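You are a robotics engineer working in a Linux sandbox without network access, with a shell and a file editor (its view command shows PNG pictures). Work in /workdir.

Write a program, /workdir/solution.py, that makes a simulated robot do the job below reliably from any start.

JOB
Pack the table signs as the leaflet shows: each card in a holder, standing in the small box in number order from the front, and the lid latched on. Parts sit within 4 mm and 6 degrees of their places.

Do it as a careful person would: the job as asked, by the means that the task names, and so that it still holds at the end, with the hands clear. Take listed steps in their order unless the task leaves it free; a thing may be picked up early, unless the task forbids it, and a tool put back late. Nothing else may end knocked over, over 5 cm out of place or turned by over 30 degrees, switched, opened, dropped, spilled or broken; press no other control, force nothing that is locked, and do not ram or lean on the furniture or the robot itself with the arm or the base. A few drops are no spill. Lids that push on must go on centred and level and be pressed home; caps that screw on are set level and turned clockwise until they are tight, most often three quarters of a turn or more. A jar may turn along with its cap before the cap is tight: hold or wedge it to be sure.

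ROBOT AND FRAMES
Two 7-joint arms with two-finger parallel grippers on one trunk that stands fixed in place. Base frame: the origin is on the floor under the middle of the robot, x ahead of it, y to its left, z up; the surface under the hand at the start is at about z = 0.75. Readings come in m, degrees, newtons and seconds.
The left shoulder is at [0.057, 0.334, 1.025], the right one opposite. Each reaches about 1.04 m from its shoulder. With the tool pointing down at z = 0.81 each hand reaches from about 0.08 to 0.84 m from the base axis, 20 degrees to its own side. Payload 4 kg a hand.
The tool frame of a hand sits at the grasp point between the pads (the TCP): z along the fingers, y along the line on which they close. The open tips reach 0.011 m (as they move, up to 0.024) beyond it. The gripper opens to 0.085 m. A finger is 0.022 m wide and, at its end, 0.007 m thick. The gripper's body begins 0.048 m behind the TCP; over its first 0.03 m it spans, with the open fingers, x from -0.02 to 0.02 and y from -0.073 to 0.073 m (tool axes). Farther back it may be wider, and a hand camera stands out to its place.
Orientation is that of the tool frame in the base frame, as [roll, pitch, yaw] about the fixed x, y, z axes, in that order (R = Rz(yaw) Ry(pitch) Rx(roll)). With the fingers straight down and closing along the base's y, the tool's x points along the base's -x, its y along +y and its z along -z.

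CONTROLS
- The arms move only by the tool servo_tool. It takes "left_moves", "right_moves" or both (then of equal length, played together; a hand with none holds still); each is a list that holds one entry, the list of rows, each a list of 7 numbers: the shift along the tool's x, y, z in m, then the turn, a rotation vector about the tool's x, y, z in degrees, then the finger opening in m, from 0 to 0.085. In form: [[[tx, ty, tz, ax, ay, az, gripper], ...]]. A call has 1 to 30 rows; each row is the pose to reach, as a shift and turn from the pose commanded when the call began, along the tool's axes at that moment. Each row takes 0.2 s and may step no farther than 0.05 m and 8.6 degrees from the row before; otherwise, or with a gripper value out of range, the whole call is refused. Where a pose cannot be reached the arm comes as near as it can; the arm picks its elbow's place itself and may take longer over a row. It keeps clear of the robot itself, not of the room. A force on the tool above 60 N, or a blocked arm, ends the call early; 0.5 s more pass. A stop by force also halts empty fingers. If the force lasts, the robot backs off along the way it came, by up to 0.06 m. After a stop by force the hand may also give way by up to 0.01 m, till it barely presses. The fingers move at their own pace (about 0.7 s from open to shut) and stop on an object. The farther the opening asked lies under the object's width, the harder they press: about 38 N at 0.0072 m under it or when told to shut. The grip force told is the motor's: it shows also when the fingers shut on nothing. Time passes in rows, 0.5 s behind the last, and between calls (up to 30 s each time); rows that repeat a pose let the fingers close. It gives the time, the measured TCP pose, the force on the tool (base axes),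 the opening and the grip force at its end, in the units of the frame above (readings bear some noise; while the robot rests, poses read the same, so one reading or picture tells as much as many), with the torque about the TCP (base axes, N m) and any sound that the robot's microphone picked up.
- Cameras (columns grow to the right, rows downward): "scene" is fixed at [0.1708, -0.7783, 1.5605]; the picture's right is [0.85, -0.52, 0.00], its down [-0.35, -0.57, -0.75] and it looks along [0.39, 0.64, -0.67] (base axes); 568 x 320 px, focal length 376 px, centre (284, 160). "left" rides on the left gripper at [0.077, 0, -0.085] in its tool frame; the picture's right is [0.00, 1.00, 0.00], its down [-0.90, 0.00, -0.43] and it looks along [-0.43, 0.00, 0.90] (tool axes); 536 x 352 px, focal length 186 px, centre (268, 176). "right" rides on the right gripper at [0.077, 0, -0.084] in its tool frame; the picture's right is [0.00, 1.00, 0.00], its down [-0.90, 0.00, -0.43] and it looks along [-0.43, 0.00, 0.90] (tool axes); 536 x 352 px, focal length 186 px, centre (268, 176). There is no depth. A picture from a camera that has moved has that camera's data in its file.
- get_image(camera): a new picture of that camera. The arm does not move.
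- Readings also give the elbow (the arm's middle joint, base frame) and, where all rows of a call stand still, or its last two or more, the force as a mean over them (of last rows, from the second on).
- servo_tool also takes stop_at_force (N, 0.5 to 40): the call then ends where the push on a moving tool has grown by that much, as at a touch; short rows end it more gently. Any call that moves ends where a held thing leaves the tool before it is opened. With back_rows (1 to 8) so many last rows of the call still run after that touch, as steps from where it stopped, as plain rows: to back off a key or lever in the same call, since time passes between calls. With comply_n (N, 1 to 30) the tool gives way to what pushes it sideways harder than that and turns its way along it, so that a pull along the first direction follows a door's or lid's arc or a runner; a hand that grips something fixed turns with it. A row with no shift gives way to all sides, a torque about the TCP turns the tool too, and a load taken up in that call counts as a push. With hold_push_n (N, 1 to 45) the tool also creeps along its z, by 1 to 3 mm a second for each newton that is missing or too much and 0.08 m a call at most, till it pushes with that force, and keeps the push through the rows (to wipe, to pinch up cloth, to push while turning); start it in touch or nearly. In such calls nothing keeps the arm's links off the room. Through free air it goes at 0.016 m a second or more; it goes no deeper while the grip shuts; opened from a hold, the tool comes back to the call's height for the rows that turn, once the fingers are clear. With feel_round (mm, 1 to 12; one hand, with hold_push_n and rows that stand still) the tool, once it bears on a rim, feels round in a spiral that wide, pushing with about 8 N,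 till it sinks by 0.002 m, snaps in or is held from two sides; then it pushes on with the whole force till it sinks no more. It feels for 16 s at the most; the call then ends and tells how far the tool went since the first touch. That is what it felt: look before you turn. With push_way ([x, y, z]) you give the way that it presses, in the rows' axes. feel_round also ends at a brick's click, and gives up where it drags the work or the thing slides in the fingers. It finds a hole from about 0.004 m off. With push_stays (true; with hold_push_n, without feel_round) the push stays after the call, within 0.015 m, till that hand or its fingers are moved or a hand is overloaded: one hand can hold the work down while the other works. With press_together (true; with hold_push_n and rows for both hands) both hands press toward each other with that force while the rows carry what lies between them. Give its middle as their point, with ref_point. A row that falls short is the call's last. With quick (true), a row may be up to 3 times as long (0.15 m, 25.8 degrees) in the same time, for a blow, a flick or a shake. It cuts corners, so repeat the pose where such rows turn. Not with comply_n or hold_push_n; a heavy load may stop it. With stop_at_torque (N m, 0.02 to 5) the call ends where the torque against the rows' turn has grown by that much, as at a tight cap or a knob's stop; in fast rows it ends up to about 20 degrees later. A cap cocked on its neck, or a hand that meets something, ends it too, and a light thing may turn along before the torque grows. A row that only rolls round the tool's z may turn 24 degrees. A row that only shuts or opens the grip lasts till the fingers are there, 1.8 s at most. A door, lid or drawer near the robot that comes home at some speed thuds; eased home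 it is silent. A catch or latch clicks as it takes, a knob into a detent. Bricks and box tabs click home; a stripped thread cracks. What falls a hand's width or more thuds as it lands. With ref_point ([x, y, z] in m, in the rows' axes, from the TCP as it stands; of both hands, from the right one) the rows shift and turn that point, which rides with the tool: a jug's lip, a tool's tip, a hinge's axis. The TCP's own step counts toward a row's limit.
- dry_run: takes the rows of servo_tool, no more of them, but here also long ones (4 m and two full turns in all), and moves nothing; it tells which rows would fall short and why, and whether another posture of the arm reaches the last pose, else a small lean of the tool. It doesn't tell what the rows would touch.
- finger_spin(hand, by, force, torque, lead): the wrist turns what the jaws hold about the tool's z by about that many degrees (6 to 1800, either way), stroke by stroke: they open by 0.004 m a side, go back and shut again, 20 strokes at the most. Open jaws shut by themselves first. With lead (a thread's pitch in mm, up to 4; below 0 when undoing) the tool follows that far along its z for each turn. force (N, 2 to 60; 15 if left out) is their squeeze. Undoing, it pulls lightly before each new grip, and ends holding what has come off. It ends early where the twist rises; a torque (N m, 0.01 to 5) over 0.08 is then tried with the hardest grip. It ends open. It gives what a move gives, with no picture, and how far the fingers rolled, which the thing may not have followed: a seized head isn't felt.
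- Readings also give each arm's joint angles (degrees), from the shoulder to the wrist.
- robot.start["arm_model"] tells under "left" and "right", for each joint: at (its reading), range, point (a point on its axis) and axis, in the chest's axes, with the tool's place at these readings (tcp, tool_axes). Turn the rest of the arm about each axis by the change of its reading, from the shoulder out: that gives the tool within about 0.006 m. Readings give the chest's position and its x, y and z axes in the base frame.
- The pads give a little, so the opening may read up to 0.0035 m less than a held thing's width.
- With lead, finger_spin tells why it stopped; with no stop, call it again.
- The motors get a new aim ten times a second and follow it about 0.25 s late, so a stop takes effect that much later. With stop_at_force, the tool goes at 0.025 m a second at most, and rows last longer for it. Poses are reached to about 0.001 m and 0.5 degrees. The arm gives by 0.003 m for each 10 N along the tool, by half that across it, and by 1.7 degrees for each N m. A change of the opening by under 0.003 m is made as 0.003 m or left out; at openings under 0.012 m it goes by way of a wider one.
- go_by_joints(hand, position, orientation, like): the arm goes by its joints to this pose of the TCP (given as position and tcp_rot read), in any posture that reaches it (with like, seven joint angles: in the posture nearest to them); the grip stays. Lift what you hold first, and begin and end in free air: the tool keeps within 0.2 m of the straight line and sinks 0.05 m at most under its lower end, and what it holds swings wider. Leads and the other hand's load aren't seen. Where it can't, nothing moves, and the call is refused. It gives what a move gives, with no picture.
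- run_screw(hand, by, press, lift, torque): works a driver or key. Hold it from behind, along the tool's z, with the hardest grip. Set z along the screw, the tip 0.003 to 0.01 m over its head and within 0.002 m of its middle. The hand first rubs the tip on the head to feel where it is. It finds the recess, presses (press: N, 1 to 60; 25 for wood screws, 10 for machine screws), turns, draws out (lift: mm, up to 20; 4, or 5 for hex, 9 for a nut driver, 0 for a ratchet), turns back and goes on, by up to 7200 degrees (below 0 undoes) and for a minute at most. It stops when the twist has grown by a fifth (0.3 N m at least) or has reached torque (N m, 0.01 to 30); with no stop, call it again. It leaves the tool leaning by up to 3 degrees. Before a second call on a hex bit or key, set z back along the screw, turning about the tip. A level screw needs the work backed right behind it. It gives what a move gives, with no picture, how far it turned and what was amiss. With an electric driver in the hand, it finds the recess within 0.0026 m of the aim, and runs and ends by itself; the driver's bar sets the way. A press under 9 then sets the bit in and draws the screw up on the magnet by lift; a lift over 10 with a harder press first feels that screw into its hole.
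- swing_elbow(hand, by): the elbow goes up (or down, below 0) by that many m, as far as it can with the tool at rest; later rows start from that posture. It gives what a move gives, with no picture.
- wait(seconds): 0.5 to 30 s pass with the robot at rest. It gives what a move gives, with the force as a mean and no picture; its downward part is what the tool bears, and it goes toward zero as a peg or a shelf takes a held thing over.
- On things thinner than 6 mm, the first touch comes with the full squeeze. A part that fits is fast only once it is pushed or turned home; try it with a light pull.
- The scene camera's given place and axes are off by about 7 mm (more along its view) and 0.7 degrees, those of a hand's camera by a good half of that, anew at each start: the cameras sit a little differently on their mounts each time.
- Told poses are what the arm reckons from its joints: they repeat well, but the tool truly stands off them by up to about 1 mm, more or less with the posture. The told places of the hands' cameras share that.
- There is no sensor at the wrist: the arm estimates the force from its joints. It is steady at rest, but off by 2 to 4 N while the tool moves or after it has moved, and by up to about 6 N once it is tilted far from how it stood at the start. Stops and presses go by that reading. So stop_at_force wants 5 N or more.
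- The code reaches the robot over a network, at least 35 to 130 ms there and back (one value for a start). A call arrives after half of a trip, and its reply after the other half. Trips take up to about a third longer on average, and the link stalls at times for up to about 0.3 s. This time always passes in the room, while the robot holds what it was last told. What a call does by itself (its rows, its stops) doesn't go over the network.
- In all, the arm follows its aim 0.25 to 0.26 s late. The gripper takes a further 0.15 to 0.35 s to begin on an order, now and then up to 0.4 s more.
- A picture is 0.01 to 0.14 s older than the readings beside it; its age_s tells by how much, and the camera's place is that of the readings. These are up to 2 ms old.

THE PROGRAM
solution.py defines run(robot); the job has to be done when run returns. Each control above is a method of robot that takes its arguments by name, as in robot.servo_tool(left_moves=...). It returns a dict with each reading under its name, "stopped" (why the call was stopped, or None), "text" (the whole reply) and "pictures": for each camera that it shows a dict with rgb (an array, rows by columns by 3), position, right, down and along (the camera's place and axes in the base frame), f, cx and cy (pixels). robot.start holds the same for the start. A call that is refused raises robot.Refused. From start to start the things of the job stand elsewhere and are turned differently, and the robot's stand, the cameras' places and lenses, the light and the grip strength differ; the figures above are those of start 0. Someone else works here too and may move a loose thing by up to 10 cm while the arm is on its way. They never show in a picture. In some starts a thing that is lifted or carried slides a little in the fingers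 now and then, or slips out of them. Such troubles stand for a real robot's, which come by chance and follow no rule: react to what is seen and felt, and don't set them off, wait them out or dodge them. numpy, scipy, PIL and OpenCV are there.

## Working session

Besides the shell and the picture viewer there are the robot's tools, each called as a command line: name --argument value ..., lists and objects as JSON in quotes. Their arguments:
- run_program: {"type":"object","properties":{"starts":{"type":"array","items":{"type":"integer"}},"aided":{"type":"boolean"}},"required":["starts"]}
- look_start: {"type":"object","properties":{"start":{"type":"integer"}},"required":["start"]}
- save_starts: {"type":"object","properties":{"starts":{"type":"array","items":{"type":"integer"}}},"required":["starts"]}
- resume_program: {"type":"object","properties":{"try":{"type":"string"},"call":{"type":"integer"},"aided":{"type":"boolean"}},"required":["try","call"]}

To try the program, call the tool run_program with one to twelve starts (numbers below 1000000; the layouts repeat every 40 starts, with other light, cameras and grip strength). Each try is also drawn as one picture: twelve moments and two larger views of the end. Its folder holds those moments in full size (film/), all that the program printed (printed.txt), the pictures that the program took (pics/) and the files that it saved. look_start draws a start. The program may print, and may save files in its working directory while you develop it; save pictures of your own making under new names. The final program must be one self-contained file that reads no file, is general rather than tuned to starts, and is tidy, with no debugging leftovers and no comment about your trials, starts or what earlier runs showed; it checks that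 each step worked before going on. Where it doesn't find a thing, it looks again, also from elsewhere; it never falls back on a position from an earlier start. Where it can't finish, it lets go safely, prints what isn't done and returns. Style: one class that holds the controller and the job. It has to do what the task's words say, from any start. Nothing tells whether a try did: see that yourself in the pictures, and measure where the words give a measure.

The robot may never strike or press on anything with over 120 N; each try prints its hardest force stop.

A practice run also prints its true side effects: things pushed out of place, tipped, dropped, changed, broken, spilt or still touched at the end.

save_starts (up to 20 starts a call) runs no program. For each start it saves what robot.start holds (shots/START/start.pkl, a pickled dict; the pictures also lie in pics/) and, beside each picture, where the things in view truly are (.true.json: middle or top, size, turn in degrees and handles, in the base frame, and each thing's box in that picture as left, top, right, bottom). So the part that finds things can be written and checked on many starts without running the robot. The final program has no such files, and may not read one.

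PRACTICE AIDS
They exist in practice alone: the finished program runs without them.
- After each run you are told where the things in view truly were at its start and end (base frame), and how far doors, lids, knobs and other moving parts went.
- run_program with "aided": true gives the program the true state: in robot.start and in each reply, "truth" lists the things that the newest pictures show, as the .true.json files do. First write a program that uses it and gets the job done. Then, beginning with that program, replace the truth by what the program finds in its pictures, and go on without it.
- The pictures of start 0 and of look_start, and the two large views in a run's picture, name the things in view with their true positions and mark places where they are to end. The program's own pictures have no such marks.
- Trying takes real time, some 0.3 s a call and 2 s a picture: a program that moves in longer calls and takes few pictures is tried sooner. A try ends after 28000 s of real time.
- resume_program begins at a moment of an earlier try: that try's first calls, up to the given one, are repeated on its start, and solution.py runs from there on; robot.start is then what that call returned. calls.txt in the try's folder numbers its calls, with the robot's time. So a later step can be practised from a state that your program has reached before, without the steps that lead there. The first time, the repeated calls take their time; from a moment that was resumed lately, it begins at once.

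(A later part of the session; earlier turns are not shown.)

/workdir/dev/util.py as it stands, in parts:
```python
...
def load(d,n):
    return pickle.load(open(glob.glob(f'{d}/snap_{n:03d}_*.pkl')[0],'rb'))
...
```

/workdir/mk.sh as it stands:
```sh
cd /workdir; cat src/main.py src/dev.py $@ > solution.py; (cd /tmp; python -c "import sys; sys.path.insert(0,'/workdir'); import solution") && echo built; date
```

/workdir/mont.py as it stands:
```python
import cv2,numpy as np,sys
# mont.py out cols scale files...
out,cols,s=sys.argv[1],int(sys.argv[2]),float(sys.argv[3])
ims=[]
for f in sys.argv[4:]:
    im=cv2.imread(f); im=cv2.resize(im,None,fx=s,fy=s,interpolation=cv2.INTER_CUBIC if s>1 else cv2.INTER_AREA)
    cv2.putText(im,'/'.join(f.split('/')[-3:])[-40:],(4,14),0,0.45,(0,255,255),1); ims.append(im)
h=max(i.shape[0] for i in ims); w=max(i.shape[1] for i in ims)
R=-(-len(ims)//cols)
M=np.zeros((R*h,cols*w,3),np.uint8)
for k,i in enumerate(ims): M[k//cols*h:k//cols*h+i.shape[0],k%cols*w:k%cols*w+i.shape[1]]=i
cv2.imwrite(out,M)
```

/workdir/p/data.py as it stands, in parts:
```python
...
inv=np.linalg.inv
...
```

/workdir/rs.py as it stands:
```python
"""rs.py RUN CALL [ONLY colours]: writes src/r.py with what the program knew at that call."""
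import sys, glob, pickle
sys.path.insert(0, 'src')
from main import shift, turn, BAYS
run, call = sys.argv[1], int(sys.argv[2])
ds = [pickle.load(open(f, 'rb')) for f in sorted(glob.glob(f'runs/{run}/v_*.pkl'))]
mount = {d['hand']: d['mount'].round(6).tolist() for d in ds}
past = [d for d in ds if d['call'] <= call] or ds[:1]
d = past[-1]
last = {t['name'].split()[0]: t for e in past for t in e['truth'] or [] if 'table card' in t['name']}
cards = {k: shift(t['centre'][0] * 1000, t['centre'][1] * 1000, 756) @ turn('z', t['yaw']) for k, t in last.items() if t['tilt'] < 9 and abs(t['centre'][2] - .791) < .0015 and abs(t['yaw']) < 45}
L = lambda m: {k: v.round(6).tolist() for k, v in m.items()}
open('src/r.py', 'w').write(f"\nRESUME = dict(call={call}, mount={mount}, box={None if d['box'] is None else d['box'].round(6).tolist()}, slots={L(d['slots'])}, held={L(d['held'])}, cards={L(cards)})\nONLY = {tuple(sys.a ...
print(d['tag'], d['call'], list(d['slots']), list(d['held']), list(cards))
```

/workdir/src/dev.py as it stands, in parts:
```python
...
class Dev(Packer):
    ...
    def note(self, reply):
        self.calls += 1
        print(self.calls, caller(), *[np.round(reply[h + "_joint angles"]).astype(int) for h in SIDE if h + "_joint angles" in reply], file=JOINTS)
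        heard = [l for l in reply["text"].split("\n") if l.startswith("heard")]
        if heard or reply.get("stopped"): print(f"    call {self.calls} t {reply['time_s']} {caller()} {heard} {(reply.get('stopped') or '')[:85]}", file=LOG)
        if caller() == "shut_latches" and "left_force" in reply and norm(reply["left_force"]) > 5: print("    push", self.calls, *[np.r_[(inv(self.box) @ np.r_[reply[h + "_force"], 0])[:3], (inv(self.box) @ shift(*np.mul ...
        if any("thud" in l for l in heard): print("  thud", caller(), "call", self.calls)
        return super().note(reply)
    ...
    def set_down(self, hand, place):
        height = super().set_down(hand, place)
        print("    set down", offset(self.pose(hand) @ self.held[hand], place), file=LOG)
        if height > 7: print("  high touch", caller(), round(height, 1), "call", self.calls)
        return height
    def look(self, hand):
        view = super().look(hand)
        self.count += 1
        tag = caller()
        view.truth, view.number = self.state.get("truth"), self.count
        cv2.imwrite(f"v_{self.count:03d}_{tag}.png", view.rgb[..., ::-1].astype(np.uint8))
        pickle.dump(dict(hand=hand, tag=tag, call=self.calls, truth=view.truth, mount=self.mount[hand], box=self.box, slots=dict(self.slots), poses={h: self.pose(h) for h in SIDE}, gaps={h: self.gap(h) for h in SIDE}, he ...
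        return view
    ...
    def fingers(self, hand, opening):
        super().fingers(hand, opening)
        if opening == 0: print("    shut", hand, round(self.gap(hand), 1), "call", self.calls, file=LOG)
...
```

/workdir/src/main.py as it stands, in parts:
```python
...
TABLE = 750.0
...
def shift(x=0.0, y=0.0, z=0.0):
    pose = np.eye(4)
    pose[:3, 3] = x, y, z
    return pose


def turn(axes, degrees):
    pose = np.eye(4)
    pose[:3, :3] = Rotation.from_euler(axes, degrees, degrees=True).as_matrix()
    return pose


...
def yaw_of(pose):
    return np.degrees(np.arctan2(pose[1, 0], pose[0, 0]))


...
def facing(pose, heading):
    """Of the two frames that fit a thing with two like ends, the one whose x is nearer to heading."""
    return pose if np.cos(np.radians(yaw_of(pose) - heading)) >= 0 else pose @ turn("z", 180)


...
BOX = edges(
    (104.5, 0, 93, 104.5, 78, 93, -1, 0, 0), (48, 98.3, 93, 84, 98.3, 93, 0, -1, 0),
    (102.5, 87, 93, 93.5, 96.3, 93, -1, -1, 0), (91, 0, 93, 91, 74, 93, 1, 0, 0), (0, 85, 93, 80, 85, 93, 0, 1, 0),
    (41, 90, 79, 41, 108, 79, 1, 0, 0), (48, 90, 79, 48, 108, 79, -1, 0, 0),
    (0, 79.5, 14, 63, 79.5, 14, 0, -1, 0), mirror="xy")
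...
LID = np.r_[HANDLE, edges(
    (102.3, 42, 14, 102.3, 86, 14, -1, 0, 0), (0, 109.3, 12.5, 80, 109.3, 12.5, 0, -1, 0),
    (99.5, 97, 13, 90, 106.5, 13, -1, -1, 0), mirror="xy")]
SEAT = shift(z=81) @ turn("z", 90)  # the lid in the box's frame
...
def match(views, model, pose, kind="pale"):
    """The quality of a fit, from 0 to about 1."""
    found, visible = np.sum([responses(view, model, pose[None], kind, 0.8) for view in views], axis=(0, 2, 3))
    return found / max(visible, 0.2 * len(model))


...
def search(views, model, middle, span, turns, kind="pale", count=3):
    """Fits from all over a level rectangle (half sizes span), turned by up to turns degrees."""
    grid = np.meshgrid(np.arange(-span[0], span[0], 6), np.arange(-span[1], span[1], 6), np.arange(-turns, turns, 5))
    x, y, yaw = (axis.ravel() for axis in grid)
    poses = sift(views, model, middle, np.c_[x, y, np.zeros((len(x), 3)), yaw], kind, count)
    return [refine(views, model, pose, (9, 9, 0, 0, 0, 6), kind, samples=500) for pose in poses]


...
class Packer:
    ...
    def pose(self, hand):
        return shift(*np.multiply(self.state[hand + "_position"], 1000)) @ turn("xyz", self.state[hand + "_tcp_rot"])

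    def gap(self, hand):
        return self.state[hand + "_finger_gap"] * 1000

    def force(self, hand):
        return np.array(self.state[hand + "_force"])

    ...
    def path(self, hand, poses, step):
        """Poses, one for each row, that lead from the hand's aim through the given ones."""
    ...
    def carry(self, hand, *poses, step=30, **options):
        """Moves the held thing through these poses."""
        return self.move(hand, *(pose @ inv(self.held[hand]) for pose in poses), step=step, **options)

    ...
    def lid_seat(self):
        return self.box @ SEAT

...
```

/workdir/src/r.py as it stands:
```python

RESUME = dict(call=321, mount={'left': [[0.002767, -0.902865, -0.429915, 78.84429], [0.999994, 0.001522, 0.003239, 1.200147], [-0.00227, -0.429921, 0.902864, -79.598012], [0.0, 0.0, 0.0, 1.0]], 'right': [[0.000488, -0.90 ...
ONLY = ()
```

```bash
cd /workdir; for s in 147 148; do echo == $s; tail -22 runs/090_start$s/log.txt | head -16 | cut -c1-150; done; cat > /tmp/a.py <<'E'
import sys; sys.path.insert(0,'/workdir/p')
from h import *
for r in sys.argv[1:]:
    for p in sorted(glob.glob(f'/workdir/runs/{r}/v_*.pkl'))[-12:]:
        d=pickle.load(open(p,'rb'))
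        print(os.path.basename(p)[2:-4],d['call'],[(t['centre'],t['tilt']) for t in d['truth'] if 'small clear' in t['name'] or 'lid w' in t['name']],[t['tilt'] for t in d['truth'] if 'card' in t['name'] and 'rack' not in t['name']],[t['now'] for t in d['truth'] if 'latch' in t['name']])
E
python /tmp/a.py 090_start147 090_start148
```

```text
== 147
 64 see_latch     BOX       pale   q 0.72 step [-0. -0.  0.  0.  0.  0.] err [-1.3  1.7 -0.5] yaw -0.0 tilt 0
 64 latch right 64 true [65.8]
 66 lid_seated    LID       pale   q 0.40 step [ 3.5 -2.7 -7.  -1.   0.2 -0.5] err [273.4 -19.6  76.7] yaw 18.4 tilt 0
 67 take_lid      LID       pale   q 0.87 step [-0.   0.1 -1.2  0.   0.  -0.2] err [ 0.8  0.8 -1.2] yaw -0.5 tilt 0
    shut right 15.6 call 237
 68 put_lid_on    BOX       pale   q 0.63 step [-0.1  0.1 -0.3  0.   0.  -0.1] err [-1.  -0.1 -0.3] yaw -0.2 tilt 0
 68 put_lid_on    LID       pale   q 0.72 step [-0.5  0.5  1.5  0.   0.7  0. ] err [0.9 1.  0.6] yaw -0.3 tilt 0
    call 243 t 407.9 set_down [] stopped in row 9 (right hand): the force on the tool changed by as much as was asked;
    set down [-0.7 -1.2 -0.4 -0.1  0.1  0. ]
 70 lid_seated    LID       pale   q 0.76 step [-0.   0.  -1.1  0.2  0.5  0. ] err [0.5 0.9 0.9] yaw 0.0 tilt 0
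 70 lid_seated    LID       pale   q 0.76 step [ 0.   0.1 -1.1  0.2  0.5  0. ] err [0.6 0.9 0.9] yaw 0.0 tilt 0
 71 see_latch     SHUT_BOX  pale   q 0.74 step [0. 0. 0. 0. 0. 0.] err [0.5 3.2 0. ] yaw 0.1 tilt 0
 71 latch right 72 true [68.1]
 72 see_latch     SHUT_BOX  pale   q 0.72 step [-0. -0.  0.  0.  0. -0.] err [-0.1  1.6  0. ] yaw -0.3 tilt 0
 72 latch left 62 true [67.1]
    call 254 t 425.3 shut_latches ['heard: click, click'] 
== 148
 64 latch right 64 true [65.1]
 66 lid_seated    LID       pale   q 0.36 step [  5.   -3.3 -10.1  -1.9  -0.9  -0.8] err [265.4  12.7  69.4] yaw -8.2 tilt 0
 67 take_lid      LID       pale   q 0.83 step [-0.3 -0.  -2.1  0.   0.   0.1] err [-0.3 -0.4 -2.1] yaw 0.4 tilt 0
    shut right 15.7 call 238
 68 put_lid_on    BOX       pale   q 0.61 step [-0.   0.1 -0.2  0.   0.   0. ] err [ 0.9 -0.2 -0.2] yaw 0.5 tilt 0
 68 put_lid_on    LID       pale   q 0.57 step [-0.  -0.3  2.  -0.   0.8  0.3] err [ 0.4 -0.6 -0.3] yaw 0.5 tilt 0
    call 244 t 434.0 set_down [] stopped in row 9 (right hand): the force on the tool changed by as much as was asked;
    set down [ 1.1 -0.9 -1.  -0.3 -0.1  0.2]
 70 lid_seated    LID       pale   q 0.66 step [-0.1 -0.  -1.9 -0.1  0.1  0.1] err [1.3 0.9 0.2] yaw 0.8 tilt 0
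 70 lid_seated    LID       pale   q 0.66 step [-0.1  0.  -1.8 -0.2  0.1  0.2] err [1.3 0.9 0.2] yaw 0.8 tilt 0
 71 see_latch     SHUT_BOX  pale   q 0.58 step [ 0.1 -0.   0.   0.   0.  -0. ] err [-3.2  2.7  0. ] yaw -0.8 tilt 0
 71 latch right 66 true [65.6]
 72 see_latch     SHUT_BOX  pale   q 0.66 step [-0.   0.1  0.   0.   0.  -0. ] err [-2.5  0.3  0. ] yaw 0.2 tilt 0
 72 latch left 64 true [66.5]
    push 255 [ -4.4  14.1  -0.8 113.6  93.3] [  -4.9  -12.3   -1.3 -113.6   93.4]
    call 256 t 455.6 shut_latches ['heard: click, click'] 
065_lid_seated 230 [([0.583, -0.199, 0.797], 0), ([0.562, -0.475, 0.769], 0)] [0, 0, 0, 0] [65.8, 66.0]
066_lid_seated 232 [([0.583, -0.199, 0.797], 0), ([0.562, -0.475, 0.769], 0)] [0, 0, 0, 0] [65.8, 66.0]
067_take_lid 234 [([0.583, -0.199, 0.797], 0), ([0.562, -0.475, 0.769], 0)] [0, 0, 0, 0] [65.8]
068_put_lid_on 241 [([0.583, -0.199, 0.797], 0), ([0.583, -0.2, 0.895], 0)] [0, 0, 0, 0] [65.8, 66.0]
069_lid_seated 247 [([0.583, -0.201, 0.797], 0), ([0.584, -0.199, 0.85], 0)] [0, 16, 16, 18] [68.1, 67.1]
070_lid_seated 249 [([0.583, -0.201, 0.797], 0), ([0.584, -0.199, 0.85], 0)] [0, 16, 16, 18] [68.1, 67.1]
071_see_latch 251 [([0.583, -0.201, 0.797], 0), ([0.584, -0.199, 0.85], 0)] [0, 16, 16, 18] [68.1]
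072_see_latch 253 [([0.583, -0.201, 0.797], 0), ([0.584, -0.199, 0.85], 0)] [0, 16, 16, 18] [68.1, 67.1]
073_lid_seated 260 [([0.585, -0.2, 0.797], 0), ([0.585, -0.198, 0.85], 0)] [0, 15, 16, 18] [0.0, 0.0]
074_lid_seated 262 [([0.585, -0.2, 0.797], 0), ([0.585, -0.198, 0.85], 0)] [0, 15, 16, 18] [0.0, 0.0]
075_see_latch 264 [([0.585, -0.2, 0.797], 0), ([0.585, -0.198, 0.85], 0)] [0, 15, 16, 18] [0.0]
076_see_latch 266 [([0.585, -0.2, 0.797], 0), ([0.585, -0.198, 0.85], 0)] [0, 15, 16, 18] [0.0, 0.0]
065_lid_seated 231 [([0.622, -0.169, 0.797], 0), ([0.6, -0.433, 0.769], 0)] [0, 0, 0, 0] [65.1, 65.4]
066_lid_seated 233 [([0.622, -0.169, 0.797], 0), ([0.6, -0.433, 0.769], 0)] [0, 0, 0, 0] [65.1, 65.4]
067_take_lid 235 [([0.622, -0.169, 0.797], 0), ([0.6, -0.433, 0.769], 0)] [0, 0, 0, 0] [65.1]
068_put_lid_on 242 [([0.622, -0.169, 0.797], 0), ([0.623, -0.168, 0.896], 0)] [0, 0, 0, 0] [65.4, 65.1]
069_lid_seated 248 [([0.626, -0.169, 0.797], 0), ([0.624, -0.169, 0.85], 0)] [17, 0, 0, 0] [65.6, 66.5]
070_lid_seated 250 [([0.626, -0.169, 0.797], 0), ([0.624, -0.169, 0.85], 0)] [17, 0, 0, 0] [65.6, 66.5]
071_see_latch 252 [([0.626, -0.169, 0.797], 0), ([0.624, -0.169, 0.85], 0)] [17, 0, 0, 0] [65.6]
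072_see_latch 254 [([0.626, -0.169, 0.797], 0), ([0.624, -0.169, 0.85], 0)] [17, 0, 0, 0] [65.6, 66.5]
073_lid_seated 262 [([0.627, -0.168, 0.797], 0), ([0.625, -0.168, 0.85], 0)] [17, 0, 0, 0] [0.0, -0.0]
074_lid_seated 264 [([0.627, -0.168, 0.797], 0), ([0.625, -0.168, 0.85], 0)] [17, 0, 0, 0] [0.0, -0.0]
075_see_latch 266 [([0.627, -0.168, 0.797], 0), ([0.625, -0.168, 0.85], 0)] [17, 0, 0, 0] [0.0, -0.0]
076_see_latch 268 [([0.627, -0.168, 0.797], 0), ([0.625, -0.168, 0.85], 0)] [17, 0, 0, 0] [0.0, -0.0]
```

```bash
cd /workdir; cat > src/x19.py <<'E'
class X(Dev):
    def tell(self):
        self.look("right")
        T = self.state["truth"]
        now = {t["name"][:9]: np.r_[np.multiply(t["centre"], 1000), t.get("yaw") or 0] for t in T if "lid w" in t["name"] or "table card" in t["name"] or "small clear" in t["name"]}
        old, self.was = getattr(self, "was", now), now
        box = now["small cle"] - old["small cle"]
        rel = max(np.abs(now[k] - old[k] - box)[:3].max() for k in now if k in old and k[:3] != "lid")
        self.truebox = facing(shift(*now["small cle"][:2], TABLE) @ turn("z", now["small cle"][3] + 90), 0)
        lid = inv(self.truebox) @ np.r_[now["lid with "][:3], 1]
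        self.lidtext = f"({lid[0]:.0f},{lid[1]:.0f},{lid[2] - 100:.0f})"
        return f"<{box[0]:.0f},{box[1]:.0f},{box[2]:.0f};{rel:.0f}>" if np.abs(box[:3]).max() > 1.2 or rel > 1.2 else "."
    def run(self):
        self.tell()
        for rep in range(10):
            self.carry("right", shift(z=35) @ self.lid_seat())
            h = self.set_down("right", self.lid_seat()); f = self.force("right")
            a = self.tell() + self.lidtext
            self.note(self.robot.wait(seconds=1)); b = self.tell()
            self.fingers("right", 40); c = self.tell() + self.lidtext
            self.fingers("right", 0); d = self.tell()
            print(f"{h:.1f} {f} down {a} wait {b} open {c} shut {d}")
            if "<" in a + b + c + d: self.box = self.truebox
E
python rs.py 090_start147 241; sh mk.sh src/r.py src/x19.py
```

```text
put_lid_on 241 ['blue', 'red', 'yellow', 'green'] ['right'] []
built
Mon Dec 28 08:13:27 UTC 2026
```

resume_program --try "090_start147" --call 241 --aided true

```text
start 147: the program ran to its end; ended at 484 s after 91 calls; force stops 0; side effects: sign lid is still touched; picture: runs/091_start147/film.png
truly, at the start (base frame, m): small clear box middle [0.583, -0.199, 0.797], turned -89.0 degrees; lid with the black handle middle [0.562, -0.475, 0.769], turned 72.0 degrees; acrylic sign holder middle [0.467, 0.013, 0.781], turned -97.0 degrees; red table card middle [0.717, 0.219, 0.791], turned 6.0 degrees; acrylic sign holder middle [0.543, 0.05, 0.781], turned -100.0 degrees; yellow table card middle [0.723, 0.16, 0.791], turned 6.0 degrees; acrylic sign holder middle [0.629, 0.044, 0.781], turned -89.0 degrees; green table card middle [0.713, 0.249, 0.791], turned 6.0 degrees; acrylic sign holder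 middle [0.723, 0.028, 0.781], turned -74.0 degrees; blue table card middle [0.721, 0.186, 0.791], turned 6.0 degrees; left latch of the small box middle [0.581, -0.085, 0.81], turned to 158.0 degrees (shut 0.0, open 158.0); right latch of the small box middle [0.585, -0.312, 0.81], turned to 158.0 degrees (shut 0.0, open 158.0); brown kit box left front ear middle [0.467, 0.491, 0.751], turned to -0.0 degrees (shut 90.0, open 0.0); brown kit box left side middle [0.467, 0.613, 0.751], turned to 0.0 degrees (shut 90.0, open 0.0); brown kit box left back ear middle [0.467, 0.736, 0.751], turned to 0.0 degrees (shut 90.0, open 0.0); brown kit box front wall middle [0.59, 0.49, 0.751], turned to -0.0 degrees (shut 90.0, open 0.0)
truly, at the end (base frame, m): small clear box middle [0.583, -0.199, 0.797], turned -89.0 degrees; lid with the black handle middle [0.582, -0.199, 0.851], turned 91.0 degrees; acrylic sign holder middle [0.562, -0.199, 0.785], turned -89.0 degrees; red table card middle [0.521, -0.199, 0.793], turned -89.0 degrees; acrylic sign holder middle [0.644, -0.198, 0.785], turned -89.0 degrees; yellow table card middle [0.562, -0.199, 0.793], turned -89.0 degrees; acrylic sign holder middle [0.521, -0.2, 0.785], turned -89.0 degrees; green table card middle [0.603, -0.199, 0.793], turned -89.0 degrees; acrylic sign holder middle [0.603, -0.199, 0.785], turned -89.0 degrees; blue table card middle [0.644, -0.198, 0.793], turned -89.0 degrees; left latch of the small box middle [0.581, -0.077, 0.83], turned to 66.2 degrees (shut 0.0, open 158.0); right latch of the small box middle [0.584, -0.321, 0.831], turned to 65.9 degrees (shut 0.0, open 158.0); brown kit box left front ear middle [0.467, 0.491, 0.751], turned to -0.0 degrees (shut 90.0, open 0.0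); brown kit box left side middle [0.467, 0.613, 0.751], turned to 0.0 degrees (shut 90.0, open 0.0); table sign leaflet middle [0.794, -0.409, 0.895], turned -87.0 degrees; brown kit box front wall middle [0.59, 0.49, 0.751], turned to -0.0 degrees (shut 90.0, open 0.0)
truly, parts that move: left latch of the small box turns from 0 (shut) to 158 (open) degrees: 158 at the start, 66 to 158 on the way, 66.2 at the end; right latch of the small box turns from 0 (shut) to 158 (open) degrees: 158 at the start, 65.8 to 158 on the way, 65.9 at the end; brown kit box left front ear turns from 90 (shut) to 0 (open) degrees: -0 at the start, -0 to -0 on the way, -0 at the end; brown kit box left side turns from 90 (shut) to 0 (open) degrees: 0 at the start, 0 to 0 on the way, 0 at the end; brown kit box left back ear turns from 90 (shut) to 0 (open) degrees: 0 at the start, 0 to 0 on the way, 0 at the end; brown kit box front wall turns from 90 (shut) to 0 (open) degrees: -0 at the start, -0 to -0 on the way, -0 at the end; brown kit box wall top turns from 90 (shut) to 0 (open) degrees: -0 at the start, -0 to -0 on the way, -0 at the end; brown kit box inner wall turns from 90 (shut) to 0 (open) degrees: -0 at the start, -0 to -0 on the way, -0 at the end
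-0.3 [-0.4  0.2 -1.4] down .(-1,0,0) wait . open .(-1,0,0) shut .
-0.3 [ 0.6  0.8 -0.7] down .(-1,0,0) wait . open .(-1,0,0) shut .
-0.3 [0.  0.4 0.6] down .(-1,1,0) wait . open .(-1,0,0) shut .
-0.2 [-0.6 -0.4 -1.4] down .(0,0,0) wait . open .(-0,-1,0) shut .
-0.4 [ 0.1  0.2 -1.5] down .(-1,0,0) wait . open .(-1,0,0) shut .
-0.5 [-1.  -0.8  0. ] down .(-0,-1,0) wait . open .(-1,-1,0) shut .
-0.3 [-1.   0.7  0.7] down .(0,0,0) wait . open .(-1,0,0) shut .
-0.2 [ 0.3  1.3 -0.1] down .(-1,0,0) wait . open .(-1,0,0) shut .
-0.5 [-0.1 -1.4 -1.6] down .(-1,-1,1) wait . open .(-0,-1,0) shut .
-0.8 [-0.8 -0.9 -2. ] down .(0,0,0) wait . open .(-1,0,0) shut .
t 484.1 calls 332 pictures 41
```

```bash
cd /workdir; cat > src/x20.py <<'E'
    def run(self):
        print(self.force("right"), self.state["right_wrist_torque"], self.gap("right"), self.state["text"][:600])
        self.tell(); print([(t["name"][:5], t["centre"], t["tilt"]) for t in self.state["truth"] if "table card" in t["name"] or "small clear" in t["name"] or "lid w" in t["name"]])
        self.fingers("right", 40); print("open", self.tell(), self.lidtext)
E
python rs.py 090_start147 243; sh mk.sh src/r.py src/x19.py src/x20.py; sed -n 240,247p runs/090_start147/calls.txt
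```

```text
put_lid_on 241 ['blue', 'red', 'yellow', 'green'] ['right'] []
built
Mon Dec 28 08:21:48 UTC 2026
240 404.5 s servo_tool
241 404.6 s get_image
242 405.4 s servo_tool
243 407.9 s servo_tool
244 409.2 s servo_tool
245 410.5 s servo_tool
246 412.3 s servo_tool
247 412.3 s get_image
```

resume_program --try "090_start147" --call 243 --aided true

```text
start 147: the program ran to its end; ended at 409 s after 3 calls; force stops 0; side effects: none; picture: runs/092_start147/film.png
truly, at the start (base frame, m): small clear box middle [0.583, -0.199, 0.797], turned -89.0 degrees; lid with the black handle middle [0.562, -0.475, 0.769], turned 72.0 degrees; acrylic sign holder middle [0.467, 0.013, 0.781], turned -97.0 degrees; red table card middle [0.717, 0.219, 0.791], turned 6.0 degrees; acrylic sign holder middle [0.543, 0.05, 0.781], turned -100.0 degrees; yellow table card middle [0.723, 0.16, 0.791], turned 6.0 degrees; acrylic sign holder middle [0.629, 0.044, 0.781], turned -89.0 degrees; green table card middle [0.713, 0.249, 0.791], turned 6.0 degrees; acrylic sign holder middle [0.723, 0.028, 0.781], turned -74.0 degrees; blue table card middle [0.721, 0.186, 0.791], turned 6.0 degrees; left latch of the small box middle [0.581, -0.085, 0.81], turned to 158.0 degrees (shut 0.0, open 158.0); right latch of the small box middle [0.585, -0.312, 0.81], turned to 158.0 degrees (shut 0.0, open 158.0); brown kit box left front ear middle [0.467, 0.491, 0.751], turned to -0.0 degrees (shut 90.0, open 0.0); brown kit box left side middle [0.467, 0.613, 0.751], turned to 0.0 degrees (shut 90.0, open 0.0); brown kit box left back ear middle [0.467, 0.736, 0.751], turned to 0.0 degrees (shut 90.0, open 0.0); brown kit box front wall middle [0.59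, 0.49, 0.751], turned to -0.0 degrees (shut 90.0, open 0.0)
truly, at the end (base frame, m): small clear box middle [0.583, -0.201, 0.797], turned -90.0 degrees; lid with the black handle middle [0.584, -0.199, 0.85], turned 90.0 degrees; acrylic sign holder middle [0.568, -0.199, 0.789], turned -92.0 degrees; red table card middle [0.522, -0.2, 0.793], turned -91.0 degrees; acrylic sign holder middle [0.649, -0.2, 0.789], turned -87.0 degrees; yellow table card middle [0.571, -0.199, 0.797], turned -92.0 degrees; acrylic sign holder middle [0.522, -0.2, 0.785], turned -91.0 degrees; green table card middle [0.609, -0.201, 0.797], turned -90.0 degrees; acrylic sign holder middle [0.606, -0.202, 0.789], turned -90.0 degrees; blue table card middle [0.651, -0.2, 0.797], turned -87.0 degrees; left latch of the small box middle [0.584, -0.079, 0.83], turned to 67.1 degrees (shut 0.0, open 158.0); right latch of the small box middle [0.583, -0.323, 0.83], turned to 68.1 degrees (shut 0.0, open 158.0); brown kit box left front ear middle [0.467, 0.491, 0.751], turned to -0.0 degrees (shut 90.0, open 0.0); brown kit box left side middle [0.467, 0.613, 0.751], turned to 0.0 degrees (shut 90.0, open 0.0); table sign leaflet middle [0.794, -0.409, 0.895], turned -87.0 degrees; brown kit box front wall middle [0.59, 0.49, 0.751], turned to -0.0 degrees (shut 90.0, open 0.0)
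truly, parts that move: left latch of the small box turns from 0 (shut) to 158 (open) degrees: 158 at the start, 66 to 158 on the way, 67.1 at the end; right latch of the small box turns from 0 (shut) to 158 (open) degrees: 158 at the start, 65.8 to 158 on the way, 68.1 at the end; brown kit box left front ear turns from 90 (shut) to 0 (open) degrees: -0 at the start, -0 to -0 on the way, -0 at the end; brown kit box left side turns from 90 (shut) to 0 (open) degrees: 0 at the start, 0 to 0 on the way, 0 at the end; brown kit box left back ear turns from 90 (shut) to 0 (open) degrees: 0 at the start, 0 to 0 on the way, 0 at the end; brown kit box front wall turns from 90 (shut) to 0 (open) degrees: -0 at the start, -0 to -0 on the way, -0 at the end
[ 1.   0.8 -2.2] [-0.01, 0.14, 0.11] 15.6 time_s: 407.9
left_position: [0.4401, 0.4895, 1.0112]
left_tcp_rot: [-180.0, -9.9, -30.1]
left_force: [-0.4, -0.6, -1.2]
left_wrist_torque: [0.03, -0.11, 0.05]
left_finger_gap: 0.0851
left_grip_force: 0.1
left_joint angles: [-55.7, 15.5, -33.5, 98.9, 0.5, 62.2, 53.5]
left_elbow: [0.1161, 0.4241, 1.4309]
right_position: [0.583, -0.1995, 0.8651]
right_tcp_rot: [179.8, 0.0, 90.8]
right_force: [1.0, 0.8, -2.2]
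right_wrist_torque: [-0.01, 0.14, 0.11]
right_finger_gap: 0.0156
right_grip_force: 31.2
right_joint angles: [-4.0, 45.1, -32.5, 81.2, 25.9, 61.0, 57.3]
right_elbow: [0.3551, -0.357, 1.3242]

[('small', [0.583, -0.199, 0.797], 0), ('lid w', [0.583, -0.2, 0.851], 0), ('red t', [0.521, -0.199, 0.793], 0), ('yello', [0.562, -0.199, 0.793], 0), ('green', [0.603, -0.199, 0.793], 0), ('blue ', [0.644, -0.197, 0.793], 0)]
open <0,-2,0;9> (1,2,0)
t 409.3 calls 246 pictures 2
```

```bash
cd /workdir; cat > src/x20.py <<'E'
    def run(self):
        self.tell(); out = []
        self.carry("right", shift(z=35) @ self.lid_seat())
        for d in OFFS:
            self.carry("right", shift(z=3) @ self.lid_seat(), step=10)
            self.carry("right", shift(z=3) @ self.lid_seat() @ shift(*d[:2]) @ turn("z", d[2]))
            h = self.set_down("right", self.lid_seat() @ shift(*d[:2]) @ turn("z", d[2]))
            a = self.tell() + self.lidtext
            self.fingers("right", 40); c = self.tell() + self.lidtext
            self.note(self.robot.wait(seconds=1)); b = self.tell()
            lid = [t for t in self.state["truth"] if "lid w" in t["name"]][0]
            lid = facing(shift(lid["centre"][0] * 1000, lid["centre"][1] * 1000, self.lid_seat()[2, 3]) @ turn("z", lid["yaw"] + 90), 0) @ turn("z", yaw_of(SEAT))
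            self.fingers("right", 0); e = self.tell()
            self.box = self.truebox
            self.held["right"] = inv(self.pose("right")) @ facing(lid, yaw_of(self.lid_seat()))
            print(d, f"{h:.0f} down {a} open {c} wait {b} shut {e}")
OFFS = [(0, -3, 0), (0, 3, 0), (3, 0, 0), (-3, 0, 0), (0, 0, 1.5), (0, 0, -1.5), (0, 0, 0)] * 2
E
grep -n "^SEAT" src/main.py; python rs.py 090_start147 241; sh mk.sh src/r.py src/x19.py src/x20.py
```

```text
205:SEAT = shift(z=81) @ turn("z", 90)  # the lid in the box's frame
put_lid_on 241 ['blue', 'red', 'yellow', 'green'] ['right'] []
built
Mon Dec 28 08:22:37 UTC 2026
```

resume_program --try "090_start147" --call 241 --aided true

```text
start 147: the program ran to its end; ended at 512 s after 144 calls; force stops 1, the hardest at 60 N; side effects: sign lid is still touched; picture: runs/093_start147/film.png
truly, at the start (base frame, m): small clear box middle [0.583, -0.199, 0.797], turned -89.0 degrees; lid with the black handle middle [0.562, -0.475, 0.769], turned 72.0 degrees; acrylic sign holder middle [0.467, 0.013, 0.781], turned -97.0 degrees; red table card middle [0.717, 0.219, 0.791], turned 6.0 degrees; acrylic sign holder middle [0.543, 0.05, 0.781], turned -100.0 degrees; yellow table card middle [0.723, 0.16, 0.791], turned 6.0 degrees; acrylic sign holder middle [0.629, 0.044, 0.781], turned -89.0 degrees; green table card middle [0.713, 0.249, 0.791], turned 6.0 degrees; acrylic sign holder middle [0.723, 0.028, 0.781], turned -74.0 degrees; blue table card middle [0.721, 0.186, 0.791], turned 6.0 degrees; left latch of the small box middle [0.581, -0.085, 0.81], turned to 158.0 degrees (shut 0.0, open 158.0); right latch of the small box middle [0.585, -0.312, 0.81], turned to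 158.0 degrees (shut 0.0, open 158.0); brown kit box left front ear middle [0.467, 0.491, 0.751], turned to -0.0 degrees (shut 90.0, open 0.0); brown kit box left side middle [0.467, 0.613, 0.751], turned to 0.0 degrees (shut 90.0, open 0.0); brown kit box left back ear middle [0.467, 0.736, 0.751], turned to 0.0 degrees (shut 90.0, open 0.0); brown kit box front wall middle [0.59, 0.49, 0.751], turned to -0.0 degrees (shut 90.0, open 0.0)
truly, at the end (base frame, m): small clear box middle [0.581, -0.205, 0.797], turned -89.0 degrees; lid with the black handle middle [0.581, -0.203, 0.85], turned 91.0 degrees; acrylic sign holder middle [0.561, -0.204, 0.785], turned -89.0 degrees; red table card middle [0.52, -0.206, 0.793], turned -89.0 degrees; acrylic sign holder middle [0.642, -0.203, 0.785], turned -88.0 degrees; yellow table card middle [0.561, -0.205, 0.793], turned -89.0 degrees; acrylic sign holder middle [0.52, -0.205, 0.785], turned -89.0 degrees; green table card middle [0.602, -0.203, 0.793], turned -89.0 degrees; acrylic sign holder middle [0.602, -0.203, 0.785], turned -89.0 degrees; blue table card middle [0.642, -0.202, 0.793], turned -88.0 degrees; left latch of the small box middle [0.579, -0.083, 0.829], turned to 71.9 degrees (shut 0.0, open 158.0); right latch of the small box middle [0.583, -0.327, 0.83], turned to 68.9 degrees (shut 0.0, open 158.0); brown kit box left front ear middle [0.467, 0.491, 0.751], turned to -0.0 degrees (shut 90.0, open 0.0); brown kit box left side middle [0.467, 0.613, 0.751], turned to 0.0 degrees (shut 90.0, open 0.0); table sign leaflet middle [0.794, -0.409, 0.895], turned -87.0 degrees; brown kit box front wall middle [0.59, 0.49, 0.751], turned to -0.0 degrees (shut 90.0, open 0.0)
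truly, parts that move: left latch of the small box turns from 0 (shut) to 158 (open) degrees: 158 at the start, 66 to 158 on the way, 71.9 at the end; right latch of the small box turns from 0 (shut) to 158 (open) degrees: 158 at the start, 65.8 to 158 on the way, 68.9 at the end; brown kit box left front ear turns from 90 (shut) to 0 (open) degrees: -0 at the start, -0 to -0 on the way, -0 at the end; brown kit box left side turns from 90 (shut) to 0 (open) degrees: 0 at the start, 0 to 0 on the way, 0 at the end; brown kit box left back ear turns from 90 (shut) to 0 (open) degrees: 0 at the start, 0 to 0 on the way, 0 at the end; brown kit box front wall turns from 90 (shut) to 0 (open) degrees: -0 at the start, -0 to -0 on the way, -0 at the end
(0, -3, 0) -0 down .(2,-0,1) open .(2,-0,0) wait . shut .
(0, 3, 0) -0 down .(-2,0,0) open .(-2,0,0) wait . shut .
(3, 0, 0) 0 down .(0,2,0) open .(0,2,0) wait . shut .
  MISS run right [ 3.3 -0.7  0.2  0.2  0.5 -0.5] [ 581.  -200.9  868.7   -0.1   -0.6   91.5] [ -5.  45. -34.  82.  25.  61.  59.] call 276
(-3, 0, 0) 0 down .(-0,-2,1) open .(-0,-2,0) wait . shut .
(0, 0, 1.5) -0 down <-1,-1,0;3>(-1,0,1) open .(-1,0,0) wait . shut <1,-3,0;4>
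(0, 0, -1.5) -0 down .(1,-2,0) open .(1,-2,0) wait . shut .
(0, 0, 0) -0 down .(2,-0,0) open .(2,-0,0) wait . shut .
(0, -3, 0) -0 down .(2,-0,1) open .(2,-0,0) wait . shut .
(0, 3, 0) 0 down .(-2,-1,0) open .(-2,0,0) wait . shut .
(3, 0, 0) 0 down .(0,2,1) open .(0,2,0) wait . shut .
(-3, 0, 0) -1 down <-1,-6,0;2>(-1,1,2) open .(-1,2,0) wait . shut .
(0, 0, 1.5) -0 down .(-1,0,0) open .(-1,0,0) wait . shut .
(0, 0, -1.5) 0 down .(0,0,1) open .(0,0,0) wait . shut <2,4,0;3>
(0, 0, 0) 0 down .(0,2,1) open .(0,2,0) wait . shut .
t 511.9 calls 385 pictures 57
```

```bash
cd /workdir; cat > p/l1.py <<'E'
from h import *
import re
rows=[]
for d in sorted(sum((glob.glob(f'/workdir/runs/{r}*') for r in sys.argv[1:]),[])):
    L=open(d+'/log.txt').read().split('\n')
    ks=[i for i,l in enumerate(L) if 'put_lid_on    LID' in l]
    if not ks: continue
    k=ks[-1]
    def err(l): m=re.search(r'err \[(.*?)\] yaw (\S+)',l); return [*map(float,m.group(1).split()),float(m.group(2))]
    def step(l): return [*map(float,re.search(r'step \[(.*?)\]',l).group(1).split())]
    take=[l for l in L[:k] if 'take_lid      LID' in l][-1]
    sd=[*map(float,re.search(r'\[(.*?)\]',[l for l in L[k:] if 'set down' in l][0]).group(1).split())]
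    fs=sorted(glob.glob(d+'/v_*.pkl')); put=[i for i,f in enumerate(fs) if 'put_lid_on' in f][-1]
    T=pickle.load(open(fs[put+1],'rb'))['truth']
    b=[t for t in T if 'small clear' in t['name']][0]; l=[t for t in T if 'lid w' in t['name']][0]
    B=facing(shift(*np.multiply(b['centre'],1000))@turn('z',b['yaw']+90),0)
    o=(inv(B)@np.r_[np.multiply(l['centre'],1000),1])[:2]
    eb,el,et,st=err(L[k-1]),err(L[k]),err(take),step(L[k])
    # everything in the box's axes
    rows.append([eb[0],eb[1],eb[3], -el[1],el[0],el[3], -st[1],st[0],st[5], -sd[1],sd[0],sd[5], *o,(l['yaw']-b['yaw']+90)%180-90])
R=np.array(rows); print(len(R),'  box err x y yaw | lid fit err | lid fit step | arm miss | true final')
np.set_printoptions(precision=2)
print('mean',R.mean(0)); print('sd  ',R.std(0))
C=np.corrcoef(R.T); print('corr final x',C[12]); print('corr final y',C[13])
E
cd p; python l1.py 073 074 090; sed -n 186,228p ../src/main.py
```

```text
31   box err x y yaw | lid fit err | lid fit step | arm miss | true final
mean [-0.15 -0.92  0.01  0.21 -0.07  0.06  0.03 -0.07  0.13  0.17  0.1   0.04 -0.25 -0.81  0.03]
sd   [0.61 0.68 0.31 0.61 0.59 0.37 0.38 0.44 0.34 0.52 0.46 0.13 0.85 0.87 0.18]
corr final x [ 0.46 -0.14 -0.09  0.15  0.02 -0.08  0.13 -0.02  0.02  0.32 -0.24 -0.39  1.    0.09 -0.16]
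corr final y [-0.1   0.39 -0.12 -0.08  0.24 -0.16 -0.05  0.26 -0.28  0.17 -0.34  0.1   0.09  1.    0.18]
FINGERS = edges(
    (9.8, -46.5, 8.7, 9.6, -43.3, 9.0, 1, 0, 0), (6.6, -42.7, 10.8, -5.3, -42.7, 10.9, 0, 1, 0),
    (-10.9, -42.6, -0.1, -11.0, -42.7, -22.9, 0, 1, 0), (6.7, -56.0, -22.7, 6.7, -55.9, -1.5, 1, -1, 0),
    (6.8, -66.2, -33.0, 6.7, -61.0, -31.1, 1, 0, 1), (12.0, -71.3, -59.5, 11.6, -74.2, -39.0, 1, -1, 0),
    (-12.0, -61.9, -41.7, -11.9, -60.7, -50.7, -1, 1, 0), (17.0, -33.9, -62.2, 16.8, -40.3, -54.7, 0, -1, -1),
    (16.4, -31.8, -46.4, 16.6, -21.7, -58.2, 0, 1, 1), (9.7, -14.1, -48.3, 9.7, -7.5, -48.4, 0, 0, 1),
    (9.7, -5.8, -49.0, 9.7, -1.7, -50.1, 0, 0, 1), mirror="y", spacing=4)
BOX = edges(
    (104.5, 0, 93, 104.5, 78, 93, -1, 0, 0), (48, 98.3, 93, 84, 98.3, 93, 0, -1, 0),
    (102.5, 87, 93, 93.5, 96.3, 93, -1, -1, 0), (91, 0, 93, 91, 74, 93, 1, 0, 0), (0, 85, 93, 80, 85, 93, 0, 1, 0),
    (41, 90, 79, 41, 108, 79, 1, 0, 0), (48, 90, 79, 48, 108, 79, -1, 0, 0),
    (0, 79.5, 14, 63, 79.5, 14, 0, -1, 0), mirror="xy")
RIBS = edges(*((x, 0, z, x, 70, z, 1, 0, 0) for x, z in ((0, 14), (41, 14), (82, 14), (82, 4))), mirror="xy", spacing=9)
HANDLE = edges(
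    (0, 7.8, 32, 36, 7.8, 32, 0, 1, 0), (41, 0, 35.5, 41, 4, 35.5, 1, 0, 0), (41, 0, 9.5, 41, 4, 9.5, 1, 0, 0),
    mirror="xy")
LID = np.r_[HANDLE, edges(
    (102.3, 42, 14, 102.3, 86, 14, -1, 0, 0), (0, 109.3, 12.5, 80, 109.3, 12.5, 0, -1, 0),
    (99.5, 97, 13, 90, 106.5, 13, -1, -1, 0), mirror="xy")]
SEAT = shift(z=81) @ turn("z", 90)  # the lid in the box's frame
SHUT_BOX = placed(LID, SEAT)
HOLDER_OUTLINE = edges(
    (0, 18.3, 4, 73, 18.3, 4, 0, -1, 0), (74, 0, 4.5, 74, 17, 4.5, -1, 0, 0), (0, 4.5, 62, 73, 4.5, 62, 0, -1, 0),
    (74.3, 0, 10, 74.3, 0, 58, -1, 0, 0), (74.5, 0, 62, 74.5, 3.5, 62, -1, 0, 0), mirror="xy")
HOLDER = np.r_[HOLDER_OUTLINE, edges((0, 2.5, 62, 73, 2.5, 62, 0, 1, 0), mirror="xy")]
HOLDER_SIDE = edges(
    (0, 0, 63.5, 73, 0, 63.5, 0, 0, -1), (74.8, 3, 8, 74.8, 3, 60, -1, 0, 0), (0, 18, -0.8, 73, 18, -0.8, 0, 0, 1),
    (0, 18, 5.2, 73, 18, 5.2, 0, 0, -1), (74.5, 4, 2.5, 74.5, 17, 2.5, -1, 0, 0), mirror="x")
TOPPLED = shift(0, 30, 18.6) @ turn("x", 104)  # a holder on its side, in a level frame
TIPPED = shift(y=-18) @ turn("x", 30) @ shift(y=18)  # a holder on the edge of its foot, from where it rights itself
CARD_HEADER = edges(
    (0, 0, 70.3, 69, 0, 70.3, 0, 0, -1), (0, 0, 56, 69, 0, 56, 0, 0, 1), (70, 0, 57, 70, 0, 69, -1, 0, 0), mirror="x")
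CARD_TOP = np.r_[CARD_HEADER, edges(
    (0, 1.1, 70, 69, 1.1, 70, 0, -1, 0), (70, 0, 70, 70, 0.5, 70, -1, 0, 0), mirror="xy")]
CARD_FACE = np.r_[CARD_HEADER, edges(
    (0, 0, 4.7, 69, 0, 4.7, 0, 0, -1), (0, 0, -0.2, 69, 0, -0.2, 0, 0, 1), (70, 0, 1, 70, 0, 4, -1, 0, 0), mirror="x")]
LYING = shift(35, 0, 1) @ turn("z", -90) @ turn("x", 90)  # a card in a level frame whose x runs from header to foot
CARD_FLAT = placed(CARD_FACE, LYING)
EDGE = edges((0, 0, 0, 0, 300, 0, 1, 0, 0), mirror="y", spacing=8)
LATCH_CORNERS = np.array([(38.5, -3, -1.5), (38.5, 2.5, -1.5), (37.5, -13, 29), (39, -1.5, 31), (21, 13, 23)])

random = np.random.default_rng(0)
```

```bash
cd /workdir; cat > p/l2.py <<'E'
from h import *
import re,collections
S=collections.defaultdict(list)
for d in sorted(sum((glob.glob(f'/workdir/runs/{r}*') for r in sys.argv[1:]),[])):
    hands={}
    for l in open(d+'/log.txt'):
        m=re.match(r'\s*(\d+) (\S+)\s+(BOX|LID) .*err \[(.*?)\] yaw (\S+)',l)
        if not m: continue
        n=int(m.group(1))
        if n not in hands: hands[n]=pickle.load(open(glob.glob(f'{d}/v_{n:03d}_*.pkl')[0],'rb'))['hand'] if n else '-'
        e=[*map(float,m.group(4).split()),float(m.group(5))]
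        if max(map(abs,e))<6: S[m.group(3),m.group(2),hands[n]].append(e)
np.set_printoptions(precision=2)
for k,v in sorted(S.items()):
    if len(v)>15: print(k,len(v),np.mean(v,0),np.std(v,0))
E
cd p; python l2.py 073 074 090; cd ..; sed -n '/def find_box/,/def seated/p;/^def refine/,/^def sift/p;/^def locate/,/^def calibrate/p' src/main.py; python mont.py v/a.png 3 1 runs/090_start147/v_065*.png runs/090_start147/v_066*.png runs/090_start147/v_068*.png
```

```text
('BOX', 'bay_filled', 'right') 317 [-0.23 -0.5  -0.32 -0.01] [0.49 0.57 0.57 0.29]
('BOX', 'card_seated', 'left') 186 [-0.42  0.32 -0.14 -0.06] [0.55 0.62 0.42 0.29]
('BOX', 'card_seated', 'right') 86 [-0.26 -0.39  0.05 -0.06] [0.53 0.62 0.35 0.27]
('BOX', 'enter_bay', 'right') 136 [-0.47 -0.34 -0.31 -0.08] [0.56 0.79 0.6  0.33]
('BOX', 'find_holders', 'right') 20 [-0.18 -0.32 -0.39  0.05] [0.31 0.34 0.67 0.37]
('BOX', 'insert_card', 'left') 214 [-0.49  0.3  -0.45 -0.05] [0.57 0.7  0.56 0.3 ]
('BOX', 'insert_card', 'right') 48 [-0.54  0.03 -0.28 -0.2 ] [0.66 0.91 0.63 0.29]
('BOX', 'latch_raised', 'left') 62 [-0.41  0.3  -0.09 -0.08] [0.5  0.55 0.47 0.28]
('BOX', 'latch_raised', 'right') 62 [-0.19 -0.36 -0.04 -0.  ] [0.49 0.66 0.41 0.28]
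('BOX', 'put_lid_on', 'right') 31 [-0.15 -0.92  0.07  0.01] [0.61 0.68 0.5  0.31]
('BOX', 'see_latch', 'left') 62 [-0.58 -0.31 -0.09 -0.12] [0.68 1.15 0.47 0.3 ]
('BOX', 'see_latch', 'right') 62 [-0.45  0.06 -0.04 -0.01] [0.66 1.3  0.41 0.29]
('LID', 'lid_seated', 'right') 95 [0.   0.21 0.92 0.11] [0.61 0.46 0.45 0.39]
('LID', 'put_lid_on', 'right') 31 [-0.07 -0.21  0.25  0.06] [0.59 0.61 0.9  0.37]
('LID', 'take_lid', 'right') 33 [-0.22  0.12 -0.48 -0.04] [0.67 0.55 0.59 0.32]
def refine(views, model, pose, spread, kind="pale", samples=1500, rounds=12, prior=0.002):
    """The best fit within plus or minus spread (shifts and turns) of pose, and its quality."""
    steps = random.uniform(-1, 1, (samples, 6))
    steps[0] = 0
    for k in range(rounds):
        marks = score(views, model, pose @ nudges(steps * spread), kind, 1.6 if k < 2 else 0.8)
        kept = steps[np.argsort(prior * (steps ** 2).sum(1) - marks)[:max(40 - 3 * k, 20)]]
        a, b, c = kept[random.integers(len(kept), size=(3, 250))]
        bred = a + (b - c) * random.random((250, 1)) + random.normal(size=a.shape) * 0.15 * 0.7 ** k
        steps = np.r_[kept, np.clip(bred, -1, 1)]
    pose = pose @ nudges(steps[:1] * spread)[0]
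    return pose, match(views, model, pose, kind)


def sift(views, model, middle, steps, kind, count):
def locate(views, model, guess, least, name, kind="pale", fine=(3, 3, 4, 0, 0, 1.5)):
    """The pose of a thing that should stand about at guess."""
    rough, _ = refine(views, model, guess, (25, 25, 0, 0, 0, 8), kind, samples=4000)
    pose, quality = refine(views, model, rough, fine, kind)
    require(quality > least, f"the {name} is not where it was seen")
    return pose


def calibrate(rgb):
    def find_box(self, views):
        self.box = locate(views, BOX, level(self.box, TABLE), 0.42, "box")

    def inspect(self, hand):
        """Two views into the box from above."""
        if (hand, self.headroom) not in self.inspection:
            self.park(OTHER[hand])
            rear, front = (self.box @ shift(x, y * SIDE[hand], 155 + self.headroom) @ tool(-90 * SIDE[hand], 22)
                           for x, y in ((35, 15), (-35, 35)))
            self.travel(hand, rear)
            views = [self.look(hand)]
            self.move(hand, front)
            views.append(self.look(hand))
            self.inspection[hand, self.headroom] = views
        return self.inspection[hand, self.headroom]

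    def seated(self):
```

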